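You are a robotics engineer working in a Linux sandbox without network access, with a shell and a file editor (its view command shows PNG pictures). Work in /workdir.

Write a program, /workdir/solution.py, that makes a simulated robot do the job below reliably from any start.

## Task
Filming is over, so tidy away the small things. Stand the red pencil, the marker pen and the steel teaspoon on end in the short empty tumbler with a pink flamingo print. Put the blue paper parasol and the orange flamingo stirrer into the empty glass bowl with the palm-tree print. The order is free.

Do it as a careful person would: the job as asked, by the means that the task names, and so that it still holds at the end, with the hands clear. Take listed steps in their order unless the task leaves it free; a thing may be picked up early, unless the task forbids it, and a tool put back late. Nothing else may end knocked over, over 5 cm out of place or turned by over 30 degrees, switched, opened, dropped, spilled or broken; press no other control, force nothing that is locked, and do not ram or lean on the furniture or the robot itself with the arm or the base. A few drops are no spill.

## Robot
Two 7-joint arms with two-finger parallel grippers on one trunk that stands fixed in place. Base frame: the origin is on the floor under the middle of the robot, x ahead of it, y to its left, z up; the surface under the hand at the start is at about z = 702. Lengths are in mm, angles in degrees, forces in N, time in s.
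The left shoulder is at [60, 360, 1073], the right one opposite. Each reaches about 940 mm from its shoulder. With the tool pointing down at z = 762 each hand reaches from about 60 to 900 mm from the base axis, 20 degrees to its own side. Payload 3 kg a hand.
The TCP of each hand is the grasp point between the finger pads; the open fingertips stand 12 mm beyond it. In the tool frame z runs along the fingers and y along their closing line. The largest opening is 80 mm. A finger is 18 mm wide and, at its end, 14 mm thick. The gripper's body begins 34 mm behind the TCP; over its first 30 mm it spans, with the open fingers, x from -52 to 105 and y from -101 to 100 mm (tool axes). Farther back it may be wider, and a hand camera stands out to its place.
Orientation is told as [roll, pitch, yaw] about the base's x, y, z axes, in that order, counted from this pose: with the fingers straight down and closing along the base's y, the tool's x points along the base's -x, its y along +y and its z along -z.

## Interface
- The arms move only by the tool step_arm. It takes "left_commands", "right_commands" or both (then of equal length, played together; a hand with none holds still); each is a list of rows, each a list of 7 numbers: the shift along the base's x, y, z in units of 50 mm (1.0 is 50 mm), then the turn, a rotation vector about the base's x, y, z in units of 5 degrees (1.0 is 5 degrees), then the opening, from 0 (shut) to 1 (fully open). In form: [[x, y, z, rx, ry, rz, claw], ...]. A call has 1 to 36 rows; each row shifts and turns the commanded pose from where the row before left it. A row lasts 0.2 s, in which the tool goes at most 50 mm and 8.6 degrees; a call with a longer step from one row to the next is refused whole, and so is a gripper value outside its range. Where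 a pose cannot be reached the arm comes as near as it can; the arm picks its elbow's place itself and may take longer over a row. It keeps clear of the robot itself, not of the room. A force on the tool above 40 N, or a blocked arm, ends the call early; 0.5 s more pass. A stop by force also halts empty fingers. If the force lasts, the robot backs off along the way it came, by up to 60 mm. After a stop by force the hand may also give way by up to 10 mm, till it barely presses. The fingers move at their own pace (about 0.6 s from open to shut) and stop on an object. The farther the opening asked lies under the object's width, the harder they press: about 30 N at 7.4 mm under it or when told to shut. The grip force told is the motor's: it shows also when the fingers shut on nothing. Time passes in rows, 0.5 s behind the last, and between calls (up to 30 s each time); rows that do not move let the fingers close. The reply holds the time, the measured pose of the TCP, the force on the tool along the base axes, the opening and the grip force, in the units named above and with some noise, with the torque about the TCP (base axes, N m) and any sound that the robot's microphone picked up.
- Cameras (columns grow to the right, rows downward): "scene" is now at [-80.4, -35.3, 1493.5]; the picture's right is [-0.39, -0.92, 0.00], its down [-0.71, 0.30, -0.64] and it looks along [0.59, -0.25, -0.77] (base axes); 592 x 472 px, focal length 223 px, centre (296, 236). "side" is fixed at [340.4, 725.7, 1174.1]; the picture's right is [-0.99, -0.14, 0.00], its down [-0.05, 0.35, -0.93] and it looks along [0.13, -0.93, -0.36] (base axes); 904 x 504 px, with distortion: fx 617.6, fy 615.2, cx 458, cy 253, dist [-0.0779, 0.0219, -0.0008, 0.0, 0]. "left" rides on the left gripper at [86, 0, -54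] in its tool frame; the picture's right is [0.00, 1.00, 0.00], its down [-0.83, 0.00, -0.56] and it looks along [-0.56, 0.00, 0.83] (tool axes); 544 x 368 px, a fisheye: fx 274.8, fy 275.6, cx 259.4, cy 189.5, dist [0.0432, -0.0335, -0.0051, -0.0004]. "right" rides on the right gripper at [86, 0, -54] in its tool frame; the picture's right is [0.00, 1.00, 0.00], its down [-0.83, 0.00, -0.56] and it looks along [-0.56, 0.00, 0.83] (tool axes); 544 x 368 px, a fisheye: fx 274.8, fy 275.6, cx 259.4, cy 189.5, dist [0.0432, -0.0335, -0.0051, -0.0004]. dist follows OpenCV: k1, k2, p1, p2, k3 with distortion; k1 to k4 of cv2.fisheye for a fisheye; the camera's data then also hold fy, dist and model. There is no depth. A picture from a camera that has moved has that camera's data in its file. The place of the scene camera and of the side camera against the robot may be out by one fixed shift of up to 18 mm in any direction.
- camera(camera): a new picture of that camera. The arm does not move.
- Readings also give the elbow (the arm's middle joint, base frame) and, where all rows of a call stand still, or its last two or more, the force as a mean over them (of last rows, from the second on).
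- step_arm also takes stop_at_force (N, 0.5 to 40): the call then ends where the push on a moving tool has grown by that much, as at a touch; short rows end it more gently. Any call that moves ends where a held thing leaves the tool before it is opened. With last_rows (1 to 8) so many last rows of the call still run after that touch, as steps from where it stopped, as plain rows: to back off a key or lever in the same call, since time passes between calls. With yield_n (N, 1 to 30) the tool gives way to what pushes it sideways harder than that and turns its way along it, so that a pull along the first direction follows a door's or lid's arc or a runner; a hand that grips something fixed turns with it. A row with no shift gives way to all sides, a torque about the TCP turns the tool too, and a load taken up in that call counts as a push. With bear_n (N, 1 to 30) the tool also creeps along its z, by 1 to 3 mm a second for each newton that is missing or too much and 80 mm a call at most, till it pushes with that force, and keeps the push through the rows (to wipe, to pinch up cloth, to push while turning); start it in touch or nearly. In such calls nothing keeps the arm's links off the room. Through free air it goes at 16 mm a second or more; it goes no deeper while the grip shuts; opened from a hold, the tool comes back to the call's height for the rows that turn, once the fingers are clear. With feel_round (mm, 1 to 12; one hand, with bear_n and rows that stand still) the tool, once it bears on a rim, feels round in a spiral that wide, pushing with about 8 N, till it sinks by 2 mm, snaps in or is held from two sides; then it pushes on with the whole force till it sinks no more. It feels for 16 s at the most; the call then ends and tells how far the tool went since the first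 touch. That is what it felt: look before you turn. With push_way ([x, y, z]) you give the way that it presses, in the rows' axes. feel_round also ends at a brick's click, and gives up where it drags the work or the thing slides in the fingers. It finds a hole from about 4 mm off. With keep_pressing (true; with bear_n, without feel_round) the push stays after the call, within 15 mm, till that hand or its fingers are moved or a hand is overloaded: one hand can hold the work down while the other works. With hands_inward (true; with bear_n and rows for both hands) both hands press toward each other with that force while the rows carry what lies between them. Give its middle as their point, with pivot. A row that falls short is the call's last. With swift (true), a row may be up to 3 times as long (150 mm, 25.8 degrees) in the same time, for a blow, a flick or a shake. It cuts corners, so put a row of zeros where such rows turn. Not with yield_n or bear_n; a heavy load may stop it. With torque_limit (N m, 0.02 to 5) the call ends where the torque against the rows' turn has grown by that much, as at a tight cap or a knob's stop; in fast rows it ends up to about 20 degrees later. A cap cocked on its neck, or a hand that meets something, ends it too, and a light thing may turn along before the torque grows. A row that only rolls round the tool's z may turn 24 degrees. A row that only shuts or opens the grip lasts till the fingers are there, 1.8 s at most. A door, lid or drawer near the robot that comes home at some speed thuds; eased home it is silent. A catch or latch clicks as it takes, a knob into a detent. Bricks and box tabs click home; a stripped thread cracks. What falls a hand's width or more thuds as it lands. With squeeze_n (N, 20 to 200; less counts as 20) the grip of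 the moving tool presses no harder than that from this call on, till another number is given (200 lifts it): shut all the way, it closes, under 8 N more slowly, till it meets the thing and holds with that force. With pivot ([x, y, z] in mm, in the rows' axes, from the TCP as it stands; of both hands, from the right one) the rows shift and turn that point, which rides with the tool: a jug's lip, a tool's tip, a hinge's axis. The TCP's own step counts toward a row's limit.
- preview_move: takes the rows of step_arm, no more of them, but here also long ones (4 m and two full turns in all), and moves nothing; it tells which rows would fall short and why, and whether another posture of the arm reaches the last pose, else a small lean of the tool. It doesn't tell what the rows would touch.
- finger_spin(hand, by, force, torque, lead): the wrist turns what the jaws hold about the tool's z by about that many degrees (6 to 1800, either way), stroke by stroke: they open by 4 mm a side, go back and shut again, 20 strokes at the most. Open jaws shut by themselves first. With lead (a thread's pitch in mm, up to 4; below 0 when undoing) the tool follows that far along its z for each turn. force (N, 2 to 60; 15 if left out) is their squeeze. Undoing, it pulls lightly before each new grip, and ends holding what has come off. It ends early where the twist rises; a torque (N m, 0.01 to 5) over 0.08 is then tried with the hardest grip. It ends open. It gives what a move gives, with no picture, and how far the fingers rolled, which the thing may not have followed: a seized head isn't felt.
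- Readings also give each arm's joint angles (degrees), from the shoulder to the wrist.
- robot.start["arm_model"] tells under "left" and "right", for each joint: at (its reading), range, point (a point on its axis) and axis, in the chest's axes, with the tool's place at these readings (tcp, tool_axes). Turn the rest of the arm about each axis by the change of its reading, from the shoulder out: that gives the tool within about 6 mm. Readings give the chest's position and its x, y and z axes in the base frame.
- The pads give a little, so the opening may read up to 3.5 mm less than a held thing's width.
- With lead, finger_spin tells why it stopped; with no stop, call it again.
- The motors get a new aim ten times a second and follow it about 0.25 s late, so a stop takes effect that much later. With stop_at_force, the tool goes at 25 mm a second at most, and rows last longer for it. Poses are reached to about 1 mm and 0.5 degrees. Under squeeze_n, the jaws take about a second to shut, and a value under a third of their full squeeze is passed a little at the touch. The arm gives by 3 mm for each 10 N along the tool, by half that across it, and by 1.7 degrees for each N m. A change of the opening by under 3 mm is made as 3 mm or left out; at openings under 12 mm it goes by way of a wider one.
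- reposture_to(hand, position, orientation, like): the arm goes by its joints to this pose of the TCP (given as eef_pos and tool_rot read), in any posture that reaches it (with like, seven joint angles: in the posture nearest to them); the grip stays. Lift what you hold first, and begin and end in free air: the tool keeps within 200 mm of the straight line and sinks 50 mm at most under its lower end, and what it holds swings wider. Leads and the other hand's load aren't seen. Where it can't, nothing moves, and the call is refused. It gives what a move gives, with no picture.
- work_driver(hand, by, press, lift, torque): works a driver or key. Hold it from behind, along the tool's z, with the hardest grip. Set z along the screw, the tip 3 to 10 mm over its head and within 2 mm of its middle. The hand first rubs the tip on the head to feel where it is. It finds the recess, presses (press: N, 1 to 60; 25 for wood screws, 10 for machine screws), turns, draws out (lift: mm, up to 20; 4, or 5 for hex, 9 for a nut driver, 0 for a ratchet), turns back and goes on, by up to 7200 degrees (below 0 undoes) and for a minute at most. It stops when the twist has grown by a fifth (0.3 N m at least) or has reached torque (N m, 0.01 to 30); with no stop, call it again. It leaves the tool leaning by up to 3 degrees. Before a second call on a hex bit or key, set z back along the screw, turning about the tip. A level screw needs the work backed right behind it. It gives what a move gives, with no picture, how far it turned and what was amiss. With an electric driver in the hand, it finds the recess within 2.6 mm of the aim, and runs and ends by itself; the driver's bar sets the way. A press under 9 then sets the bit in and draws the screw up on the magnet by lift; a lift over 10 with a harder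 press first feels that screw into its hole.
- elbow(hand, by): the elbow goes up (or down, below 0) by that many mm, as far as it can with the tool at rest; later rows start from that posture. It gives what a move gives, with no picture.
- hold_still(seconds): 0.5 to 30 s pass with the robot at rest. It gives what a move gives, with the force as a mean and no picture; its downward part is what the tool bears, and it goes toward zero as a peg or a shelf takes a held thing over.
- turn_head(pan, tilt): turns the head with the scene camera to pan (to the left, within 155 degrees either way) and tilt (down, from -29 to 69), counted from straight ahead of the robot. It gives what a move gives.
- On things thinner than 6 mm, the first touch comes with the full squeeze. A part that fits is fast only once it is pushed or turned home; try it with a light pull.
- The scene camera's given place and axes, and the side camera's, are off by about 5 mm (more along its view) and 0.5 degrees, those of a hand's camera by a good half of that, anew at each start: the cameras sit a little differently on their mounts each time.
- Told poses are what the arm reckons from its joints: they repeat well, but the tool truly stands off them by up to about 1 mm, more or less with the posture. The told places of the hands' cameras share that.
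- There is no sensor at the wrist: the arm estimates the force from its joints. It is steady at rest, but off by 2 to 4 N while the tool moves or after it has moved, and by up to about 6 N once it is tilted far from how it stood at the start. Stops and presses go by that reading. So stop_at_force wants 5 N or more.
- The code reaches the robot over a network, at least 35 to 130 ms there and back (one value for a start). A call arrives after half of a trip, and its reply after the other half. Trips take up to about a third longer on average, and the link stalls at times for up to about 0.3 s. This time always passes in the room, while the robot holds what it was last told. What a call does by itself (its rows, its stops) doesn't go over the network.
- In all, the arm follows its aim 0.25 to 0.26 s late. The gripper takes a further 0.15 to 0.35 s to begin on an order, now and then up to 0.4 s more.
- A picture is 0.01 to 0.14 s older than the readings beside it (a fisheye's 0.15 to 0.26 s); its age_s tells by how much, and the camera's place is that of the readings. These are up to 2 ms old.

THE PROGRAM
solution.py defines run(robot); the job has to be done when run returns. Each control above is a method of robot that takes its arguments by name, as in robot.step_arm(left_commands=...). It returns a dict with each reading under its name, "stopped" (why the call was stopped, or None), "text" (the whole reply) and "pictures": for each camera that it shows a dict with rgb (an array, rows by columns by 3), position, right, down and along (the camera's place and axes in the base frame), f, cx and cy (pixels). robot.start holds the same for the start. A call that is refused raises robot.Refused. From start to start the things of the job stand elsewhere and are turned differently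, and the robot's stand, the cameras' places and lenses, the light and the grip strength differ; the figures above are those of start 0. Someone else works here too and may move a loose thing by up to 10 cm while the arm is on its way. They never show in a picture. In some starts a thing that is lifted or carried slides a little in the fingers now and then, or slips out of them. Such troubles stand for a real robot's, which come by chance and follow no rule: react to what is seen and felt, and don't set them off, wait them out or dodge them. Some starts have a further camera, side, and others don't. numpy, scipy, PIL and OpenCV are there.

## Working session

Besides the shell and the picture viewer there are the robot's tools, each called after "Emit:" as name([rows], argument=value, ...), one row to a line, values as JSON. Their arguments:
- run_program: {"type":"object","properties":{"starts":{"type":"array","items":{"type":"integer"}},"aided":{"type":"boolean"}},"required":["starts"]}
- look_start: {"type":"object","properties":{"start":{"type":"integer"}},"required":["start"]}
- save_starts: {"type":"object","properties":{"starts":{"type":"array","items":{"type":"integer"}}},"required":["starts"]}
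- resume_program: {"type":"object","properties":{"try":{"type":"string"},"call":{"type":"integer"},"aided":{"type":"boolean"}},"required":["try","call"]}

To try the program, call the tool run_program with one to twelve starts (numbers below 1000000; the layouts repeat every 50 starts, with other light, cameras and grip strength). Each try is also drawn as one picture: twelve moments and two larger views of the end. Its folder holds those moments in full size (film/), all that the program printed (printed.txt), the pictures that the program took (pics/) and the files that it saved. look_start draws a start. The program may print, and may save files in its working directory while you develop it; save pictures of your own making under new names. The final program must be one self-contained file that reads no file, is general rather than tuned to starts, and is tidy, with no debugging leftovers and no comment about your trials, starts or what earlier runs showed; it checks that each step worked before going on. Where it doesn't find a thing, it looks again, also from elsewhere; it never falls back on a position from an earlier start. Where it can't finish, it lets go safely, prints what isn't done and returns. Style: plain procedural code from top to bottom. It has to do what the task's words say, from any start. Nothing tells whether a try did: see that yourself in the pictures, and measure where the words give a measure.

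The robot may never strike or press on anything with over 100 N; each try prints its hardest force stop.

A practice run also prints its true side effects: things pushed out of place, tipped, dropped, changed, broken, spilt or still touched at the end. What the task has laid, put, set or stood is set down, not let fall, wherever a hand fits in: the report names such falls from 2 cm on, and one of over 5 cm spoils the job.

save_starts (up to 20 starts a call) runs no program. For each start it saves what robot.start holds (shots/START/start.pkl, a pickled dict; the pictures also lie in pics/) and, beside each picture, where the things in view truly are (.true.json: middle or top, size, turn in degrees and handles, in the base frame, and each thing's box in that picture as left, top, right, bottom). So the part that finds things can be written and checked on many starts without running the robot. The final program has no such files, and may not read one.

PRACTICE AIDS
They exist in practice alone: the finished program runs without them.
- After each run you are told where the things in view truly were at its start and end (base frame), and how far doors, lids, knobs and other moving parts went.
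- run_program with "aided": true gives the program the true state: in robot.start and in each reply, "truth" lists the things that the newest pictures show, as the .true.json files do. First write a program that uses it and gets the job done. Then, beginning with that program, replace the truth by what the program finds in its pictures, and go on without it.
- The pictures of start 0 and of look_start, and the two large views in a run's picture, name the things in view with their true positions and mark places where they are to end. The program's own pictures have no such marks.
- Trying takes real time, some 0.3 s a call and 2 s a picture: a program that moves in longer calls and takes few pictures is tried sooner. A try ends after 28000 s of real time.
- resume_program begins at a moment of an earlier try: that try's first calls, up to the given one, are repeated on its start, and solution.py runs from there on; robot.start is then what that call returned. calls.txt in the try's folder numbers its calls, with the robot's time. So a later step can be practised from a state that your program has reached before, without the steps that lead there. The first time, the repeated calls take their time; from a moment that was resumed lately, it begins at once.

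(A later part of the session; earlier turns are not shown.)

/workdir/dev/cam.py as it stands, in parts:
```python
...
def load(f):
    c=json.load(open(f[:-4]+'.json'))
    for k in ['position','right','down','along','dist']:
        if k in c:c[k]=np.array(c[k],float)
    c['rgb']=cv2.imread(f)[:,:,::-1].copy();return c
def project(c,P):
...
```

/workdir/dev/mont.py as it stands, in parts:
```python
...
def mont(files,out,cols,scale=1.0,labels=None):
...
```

```bash
cd /workdir && ls && ls dev runs view && cat dev/core.py && cat solution.py
```

```text
dev
pics
runs
shots
solution.py
start0
view
dev:
__pycache__
ba.py
cam.py
core.py
kin.py
lib.py
mont.py
t1.py
t2.py
t3.py
t4.py
t5.py
tab.py

runs:
003_start1
004_start1
004_start4
005_start1
006_start1
007_start21
007_start3
008_start0
008_start14
008_start15
008_start19
008_start26
008_start28
008_start7
008_start9

view:
a.png
b.png
import numpy as np
from scipy.spatial.transform import Rotation

UP = np.array([0., 0., 1.])
TOOL_DOWN = np.diag([-1., 1., -1.])

def unit(v):
    v = np.asarray(v, float)
    return v / np.maximum(np.linalg.norm(v, axis=-1, keepdims=True), 1e-9)

def rotation(vector):
    return Rotation.from_rotvec(vector, degrees=True).as_matrix()

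def rotation_vector(matrix):
    return Rotation.from_matrix(matrix).as_rotvec(degrees=True)

def heading(azimuth):
    a = np.radians(azimuth)
    return np.stack([np.cos(a), np.sin(a), np.zeros_like(a)], -1)

def frame(z, x):
    z = unit(z)
    x = unit(x - z * np.sum(x * z, -1, keepdims=True))
    x, z = np.broadcast_arrays(x, z)
    return np.stack([x, np.cross(z, x), z], -1)

def tool_pose(azimuth, tilt, spin=0.):
    azimuth, tilt, spin = np.broadcast_arrays(*[np.asarray(a, float) for a in (azimuth, tilt, spin)])
    return Rotation.from_euler('ZYZ', np.stack([azimuth, 180 - tilt, spin], -1), degrees=True).as_matrix()

def arm_model(start, hand):
    m = start['arm_model'][hand]
    axes, origin = np.array(start['chest axes']).T, np.array(start['chest position'])
    return {'at': np.array(m['at']), 'range': np.array(m['range']),
            'point': np.array(m['point']) @ axes.T + origin, 'axis': unit(m['axis']) @ axes.T,
            'tcp': axes @ m['tcp'] + origin, 'tool': axes @ np.array(m['tool_axes']).T}

def forward(arm, q):
    turn, shift = np.tile(np.eye(3), (len(q), 1, 1)), np.zeros((len(q), 3))
    points, axes = [], []
    for j in range(7):
        points.append(turn @ arm['point'][j] + shift)
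        axes.append(turn @ arm['axis'][j])
        turn = turn @ rotation(np.outer(q[:, j] - arm['at'][j], arm['axis'][j]))
        shift = points[-1] - turn @ arm['point'][j]
    return turn @ arm['tcp'] + shift, turn @ arm['tool'], np.stack(points, 1), np.stack(axes, 1)

def inverse(arm, p, R, seed=None):
    low, high = arm['range'][:, 0] + 5, arm['range'][:, 1] - 5
    low[3] = 33
    if seed is None:
        q = np.tile([0., 40, 0, 95, 0, 45, 0], (len(p), 1))
        away = p - arm['point'][0]
        q[:, 0] = np.degrees(np.arctan2(away[:, 1], away[:, 0])) * np.sign(arm['axis'][0, 2])
        _, R1, _, axes = forward(arm, q)
        twist = R1.transpose(0, 2, 1) @ R
        roll = np.degrees(np.arctan2(twist[:, 1, 0] - twist[:, 0, 1], twist[:, 0, 0] + twist[:, 1, 1]))
        q[:, 6] = roll * np.sum(axes[:, 6] * R1[:, :, 2], 1)
        middle = (low[6] + high[6]) / 2
        low[6], high[6] = -720, 720
    else:
        q = np.array(np.broadcast_to(seed, (len(p), 7)))
    for step in range(45):
        if step == 20 and seed is None:
            q[:, 6] = (q[:, 6] - middle + 180) % 360 + middle - 180
            low[6], high[6] = arm['range'][6] + [5, -5]
        p1, R1, points, axes = forward(arm, q)
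        miss = np.hstack([p - p1, 200 * np.radians(rotation_vector(R @ R1.transpose(0, 2, 1)))])
        J = np.concatenate([np.cross(axes, p1[:, None] - points), 200 * axes], 2)
        J[(q <= low) | (q >= high)] *= 0.3
        J[:, 2] *= 0.5
        change = np.degrees(J @ np.linalg.solve(J.transpose(0, 2, 1) @ J + 60 * np.eye(6), miss[..., None]))[..., 0]
        change[:, 2] *= 0.5
        q = np.clip(q + change / np.maximum(1, np.abs(change).max(1, keepdims=True) / 15), low, high)
    return q, np.linalg.norm(miss, axis=1) < 1.0

def pose(job, hand):
    now = job['now']
    return (np.array(now[hand + '_eef_pos'], float),
            Rotation.from_euler('xyz', now[hand + '_tool_rot'], degrees=True).as_matrix() @ TOOL_DOWN)

def joints(job, hand):
    return np.array(job['now'][hand + '_joint angles'], float)

def follow(job, hand, path, gap, pace=30., rest=0, **options):
    p0, R0 = pose(job, hand)
    rows = []
    for p, R in path:
        shift, turn = p - p0, rotation_vector(R @ R0.T)
        n = int(max(1, np.ceil(np.linalg.norm(shift) / pace), np.ceil(np.linalg.norm(turn) / min(8, pace / 3))))
        rows += [[*map(float, shift / n / 50), *map(float, turn / n / 5), gap / 80]] * n
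        p0, R0 = p, R
    rows += [[0] * 6 + [gap / 80]] * rest
    for first in range(0, len(rows), 36):
        job['now'] = job['robot'].step_arm(**{hand + '_commands': rows[first:first + 36]}, **options)
        if job['now']['stopped']:
            return False
    p, R = pose(job, hand)
    return np.linalg.norm(p - p0) < 4 and np.linalg.norm(rotation_vector(R @ R0.T)) < 3
import sys,pickle;sys.path.insert(0,'/workdir/dev')
from core import *
def travel(job,h,p,R):
    arm=job['arms'][h];q,ok=inverse(arm,np.array([p],float),R[None]);q0=joints(job,h)
    n=int(np.abs(q[0]-q0).max()/6)+2;t=np.linspace(0,1,n+1)[1:,None]
    P,RR,_,_=forward(arm,q0+(q[0]-q0)*t);p0=pose(job,h)[0];P[:,2]=np.maximum(P[:,2],p0[2]+(p[2]-p0[2])*t[:,0]);P[-1]=p;RR[-1]=R
    r=follow(job,h,list(zip(P,RR)),80,pace=40,rest=2)
    if not r or not ok[0] or np.abs(joints(job,h)-q[0]).max()>45: print(h,p,ok,r,q.round(),joints(job,h),job['now']['stopped'])
def run(robot):
    job={'robot':robot,'now':robot.start,'arms':{h:arm_model(robot.start,h) for h in ('left','right')}}
    views=[(h,robot.start['pictures'][h]) for h in ('left','right')];truth=list(robot.start['truth'])
    travel(job,'right',[450,-480,1060],tool_pose(0,0))
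    for h,m in (('left',1),('right',-1)):
        for x,y,z,az,tilt,spin in ((340,150,1010,0,-25,0),(520,90,1010,0,-20,0),(600,140,1020,0,0,90),(740,220,1010,0,30,180),(760,70,1010,-15,35,180)):
            if m<0: y+=80; 
            travel(job,h,np.array([x,y*m,z],float),tool_pose(az*m,tilt,spin))
            r=robot.camera(camera=h);views.append((h,r['pictures'][h]));truth+=r['truth']
        travel(job,h,np.array([450,480*m,1060.]),tool_pose(0,0))
    pickle.dump((views,truth,{k:v for k,v in robot.start.items() if k!='pictures'}),open('survey.pkl','wb'))
    print(job['now']['t'])
```

```bash
cd /workdir && cat dev/cam.py dev/ba.py dev/mont.py dev/lib.py
```

```text
import json,cv2,numpy as np
def load(f):
    c=json.load(open(f[:-4]+'.json'))
    for k in ['position','right','down','along','dist']:
        if k in c:c[k]=np.array(c[k],float)
    c['rgb']=cv2.imread(f)[:,:,::-1].copy();return c
def project(c,P):
    P=np.asarray(P,float);d=P-c['position']
    x,y,z=d@c['right'],d@c['down'],d@c['along']
    if c.get('model')=='fisheye':
        r=np.hypot(x,y)+1e-9;t=np.arctan2(r,z);k=c['dist'];t2=t*t
        s=t*(1+t2*(k[0]+t2*(k[1]+t2*(k[2]+t2*k[3]))))/r
        return np.stack([c['cx']+c['f']*x*s,c['cy']+c['fy']*y*s],-1)
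    x,y=x/z,y/z
    if 'dist' in c:
        k=c['dist'];r2=x*x+y*y;s=1+r2*(k[0]+r2*(k[1]+r2*k[4]))
        x,y=x*s+2*k[2]*x*y+k[3]*(r2+2*x*x),y*s+k[2]*(r2+2*y*y)+2*k[3]*x*y
    return np.stack([c['cx']+c['f']*x,c['cy']+c.get('fy',c['f'])*y],-1)
def ray(c,uv):
    uv=np.asarray(uv,float);x=(uv[...,0]-c['cx'])/c['f'];y=(uv[...,1]-c['cy'])/c.get('fy',c['f'])
    if c.get('model')=='fisheye':
        r=np.hypot(x,y)+1e-9;t=r.copy();k=c['dist']
        for _ in range(12):
            t2=t*t;t=r/(1+t2*(k[0]+t2*(k[1]+t2*(k[2]+t2*k[3]))))
        v=np.stack([x/r*np.sin(t),y/r*np.sin(t),np.cos(t)],-1)
    else:
        if 'dist' in c:
            k=c['dist'];x0,y0=x,y
            for _ in range(10):
                r2=x*x+y*y;s=1+r2*(k[0]+r2*k[1]);x,y=x0/s,y0/s
        v=np.stack([x,y,np.ones_like(x)],-1);v/=np.linalg.norm(v,axis=-1,keepdims=True)
    return v@np.array([c['right'],c['down'],c['along']])
def tri(obs):
    A=np.zeros((3,3));b=np.zeros(3)
    for c,uv in obs:
        d=ray(c,uv);M=np.eye(3)-np.outer(d,d);A+=M;b+=M@c['position']
    p=np.linalg.solve(A,b);return p,[np.round(project(c,p)-uv,1) for c,uv in obs]
def crop(c,x0,y0,w,h,s):
    im=cv2.resize(c['rgb'][y0:y0+h,x0:x0+w,::-1],None,fx=s,fy=s,interpolation=cv2.INTER_CUBIC)
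    for x in range((x0+19)//20*20,x0+w,20):
        X=int((x-x0+.5)*s);cv2.line(im,(X,im.shape[0]-8),(X,im.shape[0]),(0,255,0),1);cv2.putText(im,str(x),(X-10,im.shape[0]-10),0,.35,(0,255,0),1)
    for y in range((y0+19)//20*20,y0+h,20):
        Y=int((y-y0+.5)*s);cv2.line(im,(0,Y),(8,Y),(0,255,0),1);cv2.putText(im,str(y),(10,Y+4),0,.35,(0,255,0),1)
    return im
import sys,glob;sys.path.insert(0,'dev')
from cam import *;from kin import *
from scipy.optimize import least_squares
np.set_printoptions(precision=2,suppress=True)
def axes(c): 
    A=np.array([c['right'],c['down'],c['along']]).T;u,_,v=np.linalg.svd(A);return u@v
def fix(c,x):
    c=dict(c);A=axes(c);c['position']=c['position']+A@x[:3];A=A@rotv(np.radians(x[3:6]));c['right'],c['down'],c['along']=A.T;return c
def ba(C):
    sift=cv2.SIFT_create(contrastThreshold=0.015,enable_precise_upscale=True);F=[]
    for c in C:
        g=cv2.cvtColor(c['rgb'],cv2.COLOR_RGB2GRAY);m=np.full(g.shape,255,np.uint8);m[255:,:175]=0;m[255:,345:]=0;m[340:]=0
        yy,xx=np.mgrid[:368,:544];m[np.hypot(xx-c['cx'],yy-c['cy'])>270]=0
        k,d=sift.detectAndCompute(g,m);uv=np.array([p.pt for p in k]);F.append((ray(c,uv)@axes(c),d))
    I=[];J=[];A=[];B=[]
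    for i in range(len(C)):
        for j in range(i):
            if np.linalg.norm(C[i]['position']-C[j]['position'])<30: continue
            for a,b in cv2.BFMatcher().knnMatch(F[i][1],F[j][1],k=2):
                if a.distance<.75*b.distance: I.append(i);J.append(j);A.append(F[i][0][a.queryIdx]);B.append(F[j][0][a.trainIdx])
    I,J,A,B=map(np.array,(I,J,A,B))
    def res(x):
        D=[fix(c,x) for c in C];P=np.array([c['position'] for c in D]);X=np.array([axes(c) for c in D])
        a=np.einsum('nij,nj->ni',X[I],A);b=np.einsum('nij,nj->ni',X[J],B);t=P[J]-P[I]
        n1=np.cross(t,a);n2=np.cross(t,b)
        return 275*(n1*b).sum(1)/np.sqrt((n1**2).sum(1)+(n2**2).sum(1))
    x=np.zeros(6)
    for s in (3,1,.4): r=least_squares(res,x,loss='cauchy',f_scale=s);x=r.x
    e=res(x);print('n',len(e),'med',np.median(abs(e)),'before',np.median(abs(res(x*0))),x,'sd',np.sqrt(np.diag(np.linalg.inv(r.jac.T@r.jac)))*.3)
    return x
if __name__=='__main__':
  for s,edges in ((1,[(259,273.5),(259,309),(259,332)]),(4,[(253,268.5),(253,302.7),(253,326.5)])):
    f=sorted(glob.glob(f'runs/004_start{s}/pics/*left.png'));C=[load(x) for x in f]
    x=ba([C[0],C[1]]+C[5:])
    c=fix(C[4],x);p=np.array([450,80,900.]);print(C[4]['position']-p,axes(C[4]))
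    o=R0@(fix(C[4],x)['position']-C[4]['position'])+[86,0,-54];print('cam in tool',o)
    for uv,X in zip(edges,(8.75,8.75,-8.75)):
        d=R0@ray(c,np.array(uv,float));print(o+d*(X-o[0])/d[0])
import sys,cv2,numpy as np
def mont(files,out,cols,scale=1.0,labels=None):
    ims=[cv2.imread(f) if isinstance(f,str) else f for f in files]
    ims=[cv2.resize(i,None,fx=scale,fy=scale,interpolation=cv2.INTER_CUBIC if scale>1 else cv2.INTER_AREA) for i in ims]
    h=max(i.shape[0] for i in ims);w=max(i.shape[1] for i in ims)
    rows=(len(ims)+cols-1)//cols
    M=np.zeros((rows*h,cols*w,3),np.uint8)
    for k,i in enumerate(ims):
        r,c=divmod(k,cols);M[r*h:r*h+i.shape[0],c*w:c*w+i.shape[1]]=i
        lab=labels[k] if labels else (files[k][-32:] if isinstance(files[k],str) else str(k))
        cv2.putText(M,str(lab),(c*w+4,r*h+14),0,0.45,(0,255,255),1)
    cv2.imwrite(out,M)
if __name__=='__main__':
    mont(sys.argv[4:],sys.argv[1],int(sys.argv[2]),float(sys.argv[3]))
from core import *
np.set_printoptions(precision=1,suppress=True)
class S: last=None
def pose(h): return np.array(S.last[h+'_eef_pos'],float),Rotation.from_euler('xyz',S.last[h+'_tool_rot'],degrees=True).as_matrix()@TOOL_DOWN
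def follow(robot,h,P,R,claw,v=30,w=7,still=0,**kw):
    p0,R1=pose(h);rows=[]
    for p,r in zip(P,R):
        d=p-p0;t=rotation_vector(r@R1.T);n=int(max(1,np.ceil(np.linalg.norm(d)/v),np.ceil(np.linalg.norm(t)/w)))
        rows+=[list(d/n/50)+list(t/n/5)+[claw]]*n;p0,R1=p,r
    rows+=[[0]*6+[claw]]*still
    for i in range(0,len(rows),36):
        S.last=robot.step_arm(**{h+'_commands':rows[i:i+36]},**kw)
        if S.last['stopped']: break
    p1,R2=pose(h)
    print(h[0],p1,'e',(p1-p).round(1),round(np.linalg.norm(rotation_vector(r@R2.T)),1),(S.last['stopped'] or '')[:70],np.round(S.last[h+'_joint angles']).astype(int),'g',S.last[h+'_finger_gap'])
def goto(robot,h,p,R,claw,**kw): follow(robot,h,[np.array(p,float)],[R],claw,**kw)
def travel(robot,h,p,R,claw,**kw):
    arm=arm_model(robot.start,h);q,ok=inverse(arm,np.array([p],float),R[None]);q0=np.array(S.last[h+'_joint angles']);print('  plan',q.round(),ok)
    n=int(np.abs(q[0]-q0).max()/6)+2;t=np.linspace(0,1,n+1)[1:,None]
    P,RR,_,_=forward(arm,q0+(q[0]-q0)*t);p0=pose(h)[0];P[:,2]=np.maximum(P[:,2],p0[2]+(p[2]-p0[2])*t[:,0]);P[-1]=p;RR[-1]=R
    follow(robot,h,P,RR,claw,**kw)
def grip(robot,h,c,**kw):
    S.last=robot.step_arm(**{h+'_commands':[[0]*6+[c]]*4},**kw);print('grip',S.last[h+'_finger_gap'],S.last[h+'_grip_force'],S.last[h+'_contact_force'],S.last['stopped'])
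def see(robot,cams,names):
    T={}
    for c in cams:
        r=robot.camera(camera=c)
        for t in r['truth']: T[t['name']]=t
    for n,t in T.items():
        if any(k in n for k in names): print('   T',n,t['centre'],t['yaw'],t['tilt'],t['foot_top_z'])
    return T
```

View /workdir/start0/pics/000_scene.png

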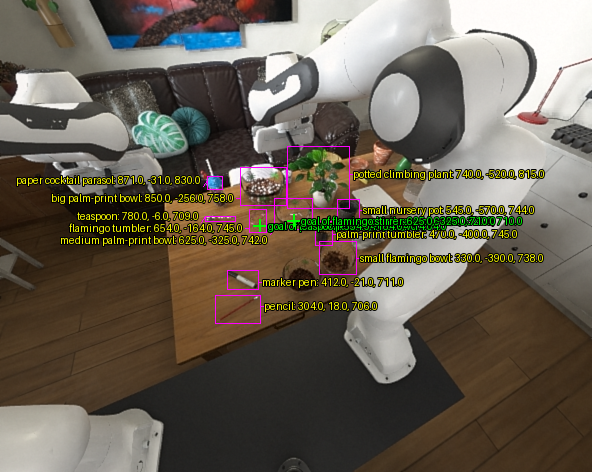

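```bash
cd /workdir && python3 - <<'E'
import pickle,sys,cv2,numpy as np
sys.path.insert(0,'dev')
from mont import mont
v,t,s=pickle.load(open('runs/008_start14/survey.pkl','rb'))
mont([c['rgb'][:,:,::-1].copy() for h,c in v],'view/a.png',3,1.0,[h+str(i) for i,(h,c) in enumerate(v)])
print({k:(x if k!='rgb' else None) for k,x in v[3][1].items()})
T={}
for x in t: T[(x['name'],round(x['centre'][0]/50))]=x
for x in T.values(): print(x)
print(s.keys())
E
```

```text
{'position': array([ 458.1,   90.4, 1090.9]), 'right': array([4.7e-03, 1.0e+00, 2.0e-04]), 'down': array([ 0.9705, -0.0047,  0.2413]), 'along': array([ 2.413e-01, -9.000e-04, -9.705e-01]), 'f': 274.8, 'cx': 259.4, 'cy': 189.5, 'fy': 275.6, 'dist': array([ 0.0432, -0.0335, -0.0051, -0.0004]), 'model': 'fisheye', 'age_s': 0.217, 'rgb': None}
{'name': 'pencil', 'centre': [277.0, 122.0, 706.0], 'size': [172.0, 8.0, 8.0], 'yaw': -115.0, 'tilt': 0, 'foot_top_z': [702.0, 710.0]}
{'name': 'flamingo tumbler', 'centre': [551.0, 167.0, 745.0], 'size': [73.0, 71.0, 85.0], 'yaw': 65.0, 'tilt': 0, 'foot_top_z': [702.0, 787.0]}
{'name': 'marker pen', 'centre': [262.0, -73.0, 711.0], 'size': [135.0, 20.0, 18.0], 'yaw': -58.0, 'tilt': 0, 'foot_top_z': [702.0, 720.0]}
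{'name': 'teaspoon', 'centre': [820.0, 69.0, 709.0], 'size': [140.0, 29.0, 14.0], 'yaw': -165.0, 'tilt': 0, 'foot_top_z': [702.0, 716.0], 'handles': [[839.0, 74.0, 709.0]]}
{'name': 'paper cocktail parasol', 'centre': [871.0, -31.0, 830.0], 'size': [67.0, 67.0, 100.0], 'yaw': -85.0, 'tilt': 28, 'foot_top_z': [770.0, 891.0]}
{'name': 'medium palm-print bowl', 'centre': [591.0, -132.0, 742.0], 'size': [170.0, 170.0, 81.0], 'yaw': -136.0, 'tilt': 0, 'foot_top_z': [702.0, 783.0]}
{'name': 'flamingo stirrer', 'centre': [888.0, -21.0, 808.0], 'size': [21.0, 6.0, 196.0], 'yaw': -89.0, 'tilt': 16, 'foot_top_z': [711.0, 905.0]}
{'name': 'palm-print tumbler', 'centre': [470.0, -400.0, 745.0], 'size': [73.0, 71.0, 85.0], 'yaw': -90.0, 'tilt': 0, 'foot_top_z': [702.0, 787.0]}
{'name': 'small palm-print bowl', 'centre': [310.0, -230.0, 738.0], 'size': [144.0, 144.0, 73.0], 'yaw': -90.0, 'tilt': 0, 'foot_top_z': [702.0, 775.0]}
{'name': 'small flamingo bowl', 'centre': [330.0, -390.0, 738.0], 'size': [144.0, 144.0, 73.0], 'yaw': -90.0, 'tilt': 0, 'foot_top_z': [702.0, 775.0]}
{'name': 'big palm-print bowl', 'centre': [850.0, -256.0, 758.0], 'size': [227.0, 227.0, 113.0], 'yaw': -90.0, 'tilt': 0, 'foot_top_z': [702.0, 815.0]}
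{'name': 'small nursery pot', 'centre': [545.0, -570.0, 744.0], 'size': [95.0, 95.0, 85.0], 'yaw': -90.0, 'tilt': 0, 'foot_top_z': [702.0, 787.0]}
{'name': 'flour scoop', 'centre': [380.0, -620.0, 723.0], 'size': [219.0, 75.0, 41.0], 'yaw': -90.0, 'tilt': 0, 'foot_top_z': [702.0, 743.0], 'handles': [[381.0, -686.0, 727.0]]}
{'name': 'potted climbing plant', 'centre': [740.0, -520.0, 815.0], 'size': [302.0, 312.0, 226.0], 'yaw': -90.0, 'tilt': 0, 'foot_top_z': [702.0, 928.0]}
{'name': 'wooden spoon', 'centre': [250.0, -620.0, 710.0], 'size': [299.0, 48.0, 16.0], 'yaw': -90.0, 'tilt': 0, 'foot_top_z': [702.0, 718.0], 'handles': [[250.0, -561.0, 708.0]]}
{'name': 'spotted paper straw', 'centre': [892.0, -35.0, 825.0], 'size': [7.0, 6.0, 230.0], 'yaw': -88.0, 'tilt': 17, 'foot_top_z': [714.0, 936.0]}
{'name': 'tall flamingo glass', 'centre': [879.0, -30.0, 782.0], 'size': [62.0, 60.0, 160.0], 'yaw': -90.0, 'tilt': 0, 'foot_top_z': [702.0, 862.0]}
{'name': 'left table drawer', 'centre': [405.0, -143.0, 597.0], 'handles': [[211.0, -143.0, 619.0]], 'moves': 'slides', 'axis': [-1.0, 0.0, 0.0], 'now': 0.0, 'shut_open': [0.0, 300.0]}
{'name': 'flamingo tumbler', 'centre': [929.0, -410.0, 745.0], 'size': [73.0, 71.0, 85.0], 'yaw': -90.0, 'tilt': 0, 'foot_top_z': [702.0, 787.0]}
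{'name': 'pull-out reading board', 'centre': [950.0, -265.0, 662.0], 'handles': [[1158.0, -265.0, 662.0]], 'moves': 'slides', 'axis': [1.0, 0.0, 0.0], 'now': 150.0, 'shut_open': [0.0, 150.0]}
dict_keys(['stopped', 'text', 't', 'left_eef_pos', 'left_tool_rot', 'left_contact_force', 'left_ft_torque', 'left_finger_gap', 'left_grip_force', 'left_joint angles', 'left_elbow', 'right_eef_pos', 'right_tool_rot', 'right_contact_force', 'right_ft_torque', 'right_finger_gap', 'right_grip_force', 'right_joint angles', 'right_elbow', 'chest position', 'chest axes', 'head pan, tilt', 'truth', 'arm_model'])
```

View /workdir/view/a.png

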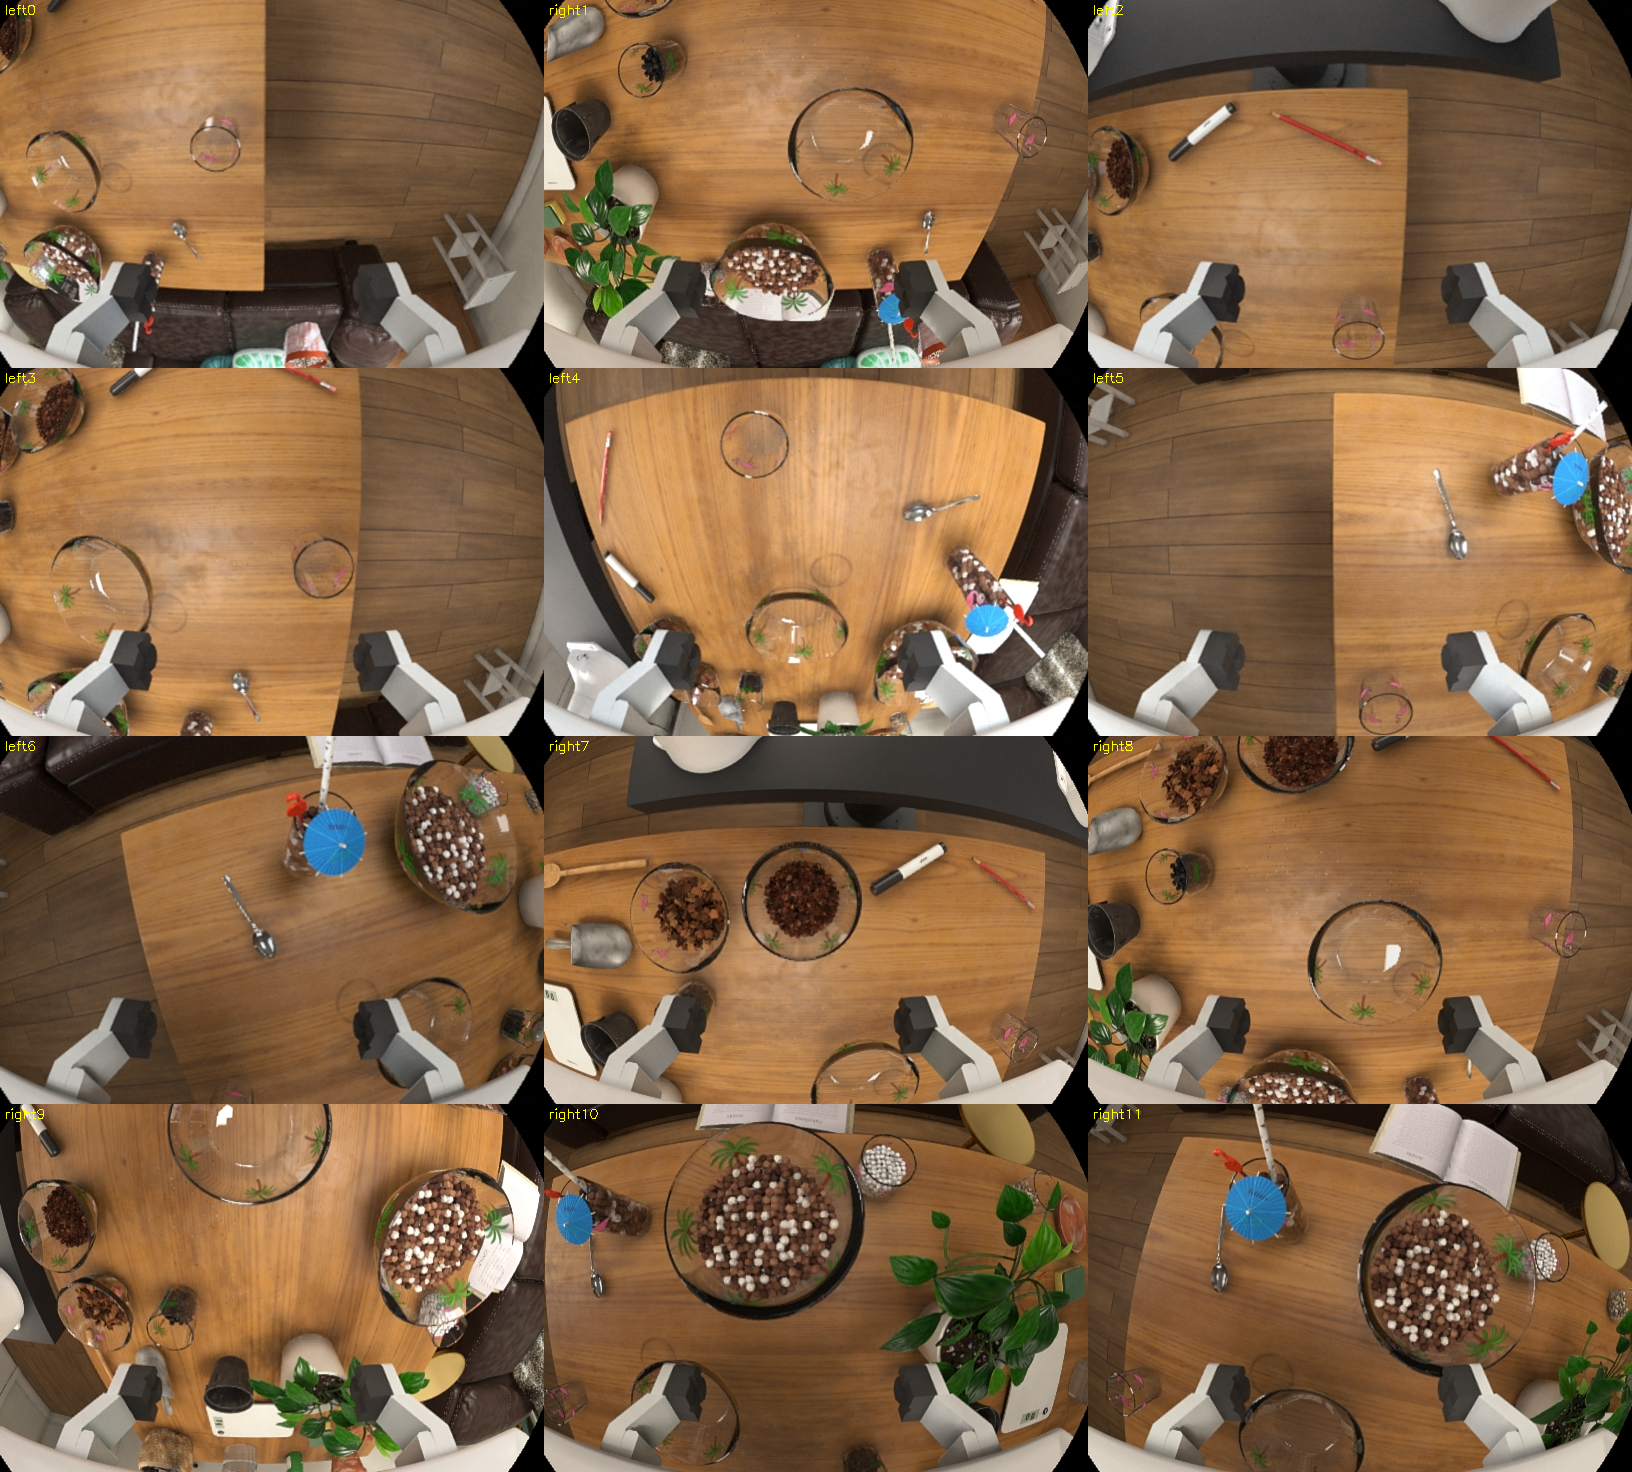

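```bash
cd /workdir && cat > dev/c1.py <<'E'
import pickle,sys,cv2,numpy as np,glob
sys.path.insert(0,'dev')
from cam import *
np.set_printoptions(precision=2,suppress=True,linewidth=200)
def lc(x):
    x=np.log(x.astype(float)+6);return np.array([x[...,0]-x[...,1],x[...,2]-x[...,1],x[...,1]]).T
for f in sorted(glob.glob('runs/00[78]_*/survey.pkl')):
    v,t,s=pickle.load(open(f,'rb'))
    T={x['name']:x for x in t}
    for i in (2,6,11):
        c=v[i][1];im=c['rgb']
        def at(P,r=1):
            u,w=project(c,P).round().astype(int)
            if not(r<=u<544-r and r<=w<255): return np.zeros(3)
            return lc(np.median(im[w-r:w+r+1,u-r:u+r+1].reshape(-1,3),0))
        g=np.array(T['tall flamingo glass']['centre']);sh=g[1]-20
        wood=at([420,sh,702],12) if i==2 else at([760,sh-30,702],12)
        fin=lc(np.median(im[335:345,430:440].reshape(-1,3),0))
        print(f[9:16],i,'wood',wood,'fin',fin,'pen',at(T['pencil']['centre']) if i==2 else '', ('par',at([846,sh+0,862],3),'st',at([891,47+sh,876],2)) if i>2 else '')
E
python3 dev/c1.py | sed 's/array//g'
python3 - <<'E'
import json,glob,numpy as np
for s in range(30):
    T={}
    for f in glob.glob(f'/workdir/shots/{s}/pics/*.true.json'):
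        d=json.load(open(f))
        for x in (d if isinstance(d,list) else d['things']):
            if x['name']=='flamingo tumbler' and x['centre'][0]>900: continue
            T[x['name']]=x
    print(s,*[(n[:4],*map(int,T[n]['centre'][:2]),int(T[n]['yaw'])) if n in T else None for n in('pencil','marker pen','teaspoon','flamingo tumbler','medium palm-print bowl')],T['tall flamingo glass']['centre'][:2] if 'tall flamingo glass' in T else None)
E
```

```text
start21 2 wood [ 0.23 -0.37  5.27] fin [-0.03 -0.02  5.26] pen [0. 0. 0.] 
start21 6 wood [ 0.29 -0.4   4.96] fin [-0.05  0.    5.33] pen  ('par', ([-1.17,  0.4 ,  4.7 ]), 'st', ([ 1.07, -0.4 ,  4.16]))
start21 11 wood [ 0.34 -0.46  4.76] fin [-0.    0.    5.56] pen  ('par', ([-1.12,  0.36,  4.49]), 'st', ([ 1.12, -0.74,  3.83]))
start3/ 2 wood [ 0.28 -0.42  5.2 ] fin [ 0.01 -0.04  5.44] pen [0. 0. 0.] 
start3/ 6 wood [ 0.34 -0.41  4.7 ] fin [ 0.01 -0.06  5.35] pen  ('par', ([-1.06,  0.39,  4.62]), 'st', ([ 1.2 , -0.59,  3.85]))
start3/ 11 wood [ 0.32 -0.4   4.67] fin [-0.01  0.    5.56] pen  ('par', ([-1.07,  0.36,  4.65]), 'st', ([ 0.97, -0.38,  4.04]))
start0/ 2 wood [ 0.32 -0.45  4.89] fin [ 0.03 -0.06  5.28] pen [ 0.1  -0.12  5.46] 
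start0/ 6 wood [ 0.37 -0.44  4.62] fin [ 0.03 -0.05  5.17] pen  ('par', ([-1.05,  0.34,  4.54]), 'st', ([ 1.19, -0.37,  3.87]))
start0/ 11 wood [ 0.35 -0.39  4.52] fin [0.   0.01 5.48] pen  ('par', ([-1.08,  0.34,  4.54]), 'st', ([ 1.27, -0.67,  3.71]))
start14 2 wood [ 0.28 -0.37  4.98] fin [-0.   -0.01  5.39] pen [ 0.87 -0.28  4.19] 
start14 6 wood [ 0.3  -0.33  4.67] fin [ 0.   -0.04  5.3 ] pen  ('par', ([-1.02,  0.41,  4.74]), 'st', ([ 1.3 , -0.63,  3.76]))
start14 11 wood [ 0.38 -0.44  4.53] fin [ 0.03 -0.06  5.27] pen  ('par', ([-1.02,  0.33,  4.71]), 'st', ([ 1.31, -0.72,  3.76]))
start15 2 wood [ 0.33 -0.53  5.11] fin [ 0.03 -0.06  5.29] pen [0. 0. 0.] 
start15 6 wood [ 0.38 -0.48  4.73] fin [ 0.02 -0.04  5.09] pen  ('par', ([-1.06,  0.39,  4.52]), 'st', ([ 1.22, -0.39,  3.97]))
start15 11 wood [ 0.44 -0.53  4.67] fin [ 0.   -0.05  5.56] pen  ('par', ([-1.01,  0.37,  4.44]), 'st', ([ 1.  , -0.66,  3.99]))
start19 2 wood [ 0.29 -0.41  4.95] fin [ 0.02 -0.08  4.86] pen [ 0.79 -0.28  4.19] 
start19 6 wood [ 0.32 -0.41  4.94] fin [ 0.01 -0.06  5.03] pen  ('par', ([-1.07,  0.32,  5.  ]), 'st', ([ 1.2 , -0.62,  4.14]))
start19 11 wood [ 0.31 -0.37  4.57] fin [-0.04  0.01  5.16] pen  ('par', ([-1.07,  0.39,  4.68]), 'st', ([ 0.92, -0.34,  4.19]))
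start26 2 wood [ 0.29 -0.35  4.74] fin [ 0.03 -0.04  5.24] pen [ 1.11 -0.23  3.76] 
start26 6 wood [ 0.32 -0.34  4.72] fin [ 0.03 -0.06  5.39] pen  ('par', ([-1.03,  0.37,  4.84]), 'st', ([ 1.36, -0.94,  3.83]))
start26 11 wood [ 0.39 -0.46  4.5 ] fin [ 0.01 -0.03  5.24] pen  ('par', ([-1.02,  0.34,  4.83]), 'st', ([ 1.28, -0.71,  3.89]))
start28 2 wood [ 0.28 -0.39  5.2 ] fin [ 0.06 -0.09  5.11] pen [ 0.98 -0.3   4.3 ] 
start28 6 wood [ 0.35 -0.47  4.9 ] fin [ 0.06 -0.1   5.27] pen  ('par', ([-1.  ,  0.32,  4.69]), 'st', ([ 1.14, -0.37,  4.11]))
start28 11 wood [ 0.33 -0.48  4.98] fin [-0.   -0.01  5.47] pen  ('par', ([-0.94,  0.31,  4.85]), 'st', ([ 1.06, -0.74,  4.29]))
start7/ 2 wood [ 0.34 -0.45  4.74] fin [ 0.04 -0.09  5.2 ] pen [ 0.9  -0.41  3.97] 
start7/ 6 wood [ 0.39 -0.48  4.55] fin [ 0.07 -0.12  5.26] pen  ('par', ([-0.99,  0.28,  4.73]), 'st', ([ 1.29, -0.74,  3.87]))
start7/ 11 wood [ 0.33 -0.41  4.69] fin [-0.03  0.    5.56] pen  ('par', ([-1.06,  0.32,  4.93]), 'st', ([ 1.07, -0.45,  4.23]))
start9/ 2 wood [ 0.23 -0.31  5.32] fin [ 0.04 -0.04  5.04] pen [0. 0. 0.] 
start9/ 6 wood [ 0.31 -0.39  5.02] fin [ 0.03 -0.03  4.69] pen  ('par', ([-1.06,  0.39,  4.87]), 'st', ([ 1.21, -0.59,  4.17]))
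start9/ 11 wood [ 0.31 -0.36  4.96] fin [-0.01 -0.    5.52] pen  ('par', ([-0.95,  0.39,  4.78]), 'st', ([ 0.16, -0.15,  5.28]))
0 ('penc', 304, 18, 102) ('mark', 412, -21, 39) ('teas', 780, -6, 76) ('flam', 654, -164, -151) ('medi', 625, -325, -85) None
1 ('penc', 579, 120, -91) ('mark', 437, 36, -105) ('teas', 780, 99, -7) ('flam', 645, -84, 131) ('medi', 625, -275, -85) [879.0, 20.0]
2 ('penc', 464, 45, -179) ('mark', 464, 142, 26) ('teas', 666, 243, -14) ('flam', 701, 13, -108) ('medi', 609, -184, -6) None
3 ('penc', 515, 187, -170) ('mark', 271, -17, -102) ('teas', 914, 151, 53) ('flam', 698, 145, 3) ('medi', 525, -174, -166) None
4 ('penc', 357, 171, -171) ('mark', 457, -12, 36) ('teas', 889, 168, 51) ('flam', 606, -111, 13) ('medi', 625, -275, -85) [879.0, 20.0]
5 ('penc', 386, 216, 91) ('mark', 300, 14, 56) ('teas', 705, 174, -129) ('flam', 526, 148, -138) ('medi', 534, -187, -10) None
6 ('penc', 514, 216, -6) ('mark', 433, 84, -171) ('teas', 838, 194, -145) ('flam', 617, 105, 110) ('medi', 559, -184, 163) [879.0, 20.0]
7 ('penc', 400, 243, -103) ('mark', 473, -76, 114) ('teas', 539, 260, -11) ('flam', 669, 9, 176) ('medi', 625, -175, -85) None
8 ('penc', 563, 87, 74) ('mark', 428, -159, 97) ('teas', 735, 187, 5) ('flam', 744, -13, 87) ('medi', 611, -256, 83) None
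9 ('penc', 539, 141, -77) ('mark', 555, -14, -178) ('teas', 905, 294, 145) ('flam', 752, 247, -173) ('medi', 625, -225, -85) None
10 ('penc', 427, 222, 5) ('mark', 488, 37, -62) ('teas', 692, 119, -28) ('flam', 625, -10, 141) ('medi', 535, -183, -97) [879.0, 20.0]
11 ('penc', 586, 199, 77) ('mark', 533, -48, 155) ('teas', 691, -12, -100) ('flam', 775, 217, -86) ('medi', 625, -275, -85) [879.0, 21.0]
12 ('penc', 437, 277, 170) ('mark', 392, 89, -131) ('teas', 686, 144, 149) ('flam', 518, 130, -55) ('medi', 554, -111, 9) None
13 ('penc', 494, 148, -64) ('mark', 319, 41, -174) ('teas', 683, 155, 127) ('flam', 535, -18, -121) ('medi', 548, -206, -99) None
14 ('penc', 277, 122, -115) ('mark', 262, -73, -58) ('teas', 820, 69, -165) ('flam', 551, 167, 65) ('medi', 591, -132, -136) None
15 ('penc', 591, 170, 85) ('mark', 381, 133, -159) ('teas', 573, -84, 26) ('flam', 786, 110, -8) ('medi', 626, -241, -83) None
16 ('penc', 471, 107, -71) ('mark', 294, 91, -176) ('teas', 684, 218, -43) ('flam', 624, 35, -36) ('medi', 498, -128, 178) None
17 ('penc', 527, 152, -40) ('mark', 383, 57, 133) ('teas', 824, 85, -41) ('flam', 612, -36, -79) ('medi', 604, -226, 159) None
18 ('penc', 371, 194, 42) ('mark', 479, 124, -80) ('teas', 766, 146, 115) ('flam', 728, -68, 79) ('medi', 518, -231, -170) None
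19 ('penc', 372, 180, -161) ('mark', 495, 118, -77) ('teas', 840, 249, -11) ('flam', 621, 135, 123) ('medi', 625, -175, -85) None
20 ('penc', 499, 25, 177) ('mark', 391, 154, 39) ('teas', 757, 39, 87) ('flam', 663, 183, -67) ('medi', 503, -161, 176) [879.0, 21.0]
21 ('penc', 647, 122, -24) ('mark', 270, -62, 174) ('teas', 677, 242, 30) ('flam', 597, -85, 170) ('medi', 625, -275, -85) None
22 ('penc', 312, 181, -59) ('mark', 675, -46, -107) ('teas', 809, 228, -85) ('flam', 550, 224, 27) ('medi', 625, -275, -85) [879.0, 21.0]
23 ('penc', 430, -24, -88) ('mark', 367, 12, 116) ('teas', 736, 70, -29) ('flam', 653, -41, -124) ('medi', 625, -275, -85) None
24 ('penc', 608, 139, 79) ('mark', 528, -135, -117) ('teas', 790, 176, 139) ('flam', 738, 36, 54) ('medi', 625, -325, -85) None
25 ('penc', 487, 209, -60) ('mark', 327, -25, -167) ('teas', 839, 256, 24) ('flam', 802, 120, 177) ('medi', 536, -204, -5) [879.0, 21.0]
26 ('penc', 433, 214, 64) ('mark', 575, -6, -27) ('teas', 511, 285, 94) ('flam', 754, 239, 111) ('medi', 625, -225, -85) None
27 ('penc', 319, 63, 143) ('mark', 547, 2, -173) ('teas', 794, 202, -159) ('flam', 630, 82, -70) ('medi', 595, -166, -47) [879.0, 20.0]
28 ('penc', 346, 193, -55) ('mark', 519, 211, 42) ('teas', 757, 24, 129) ('flam', 463, -128, 155) ('medi', 625, -275, -85) [879.0, 20.0]
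29 ('penc', 402, 165, 160) ('mark', 350, 43, -112) ('teas', 877, 259, 95) ('flam', 747, 187, -166) ('medi', 521, -146, 101) None
```

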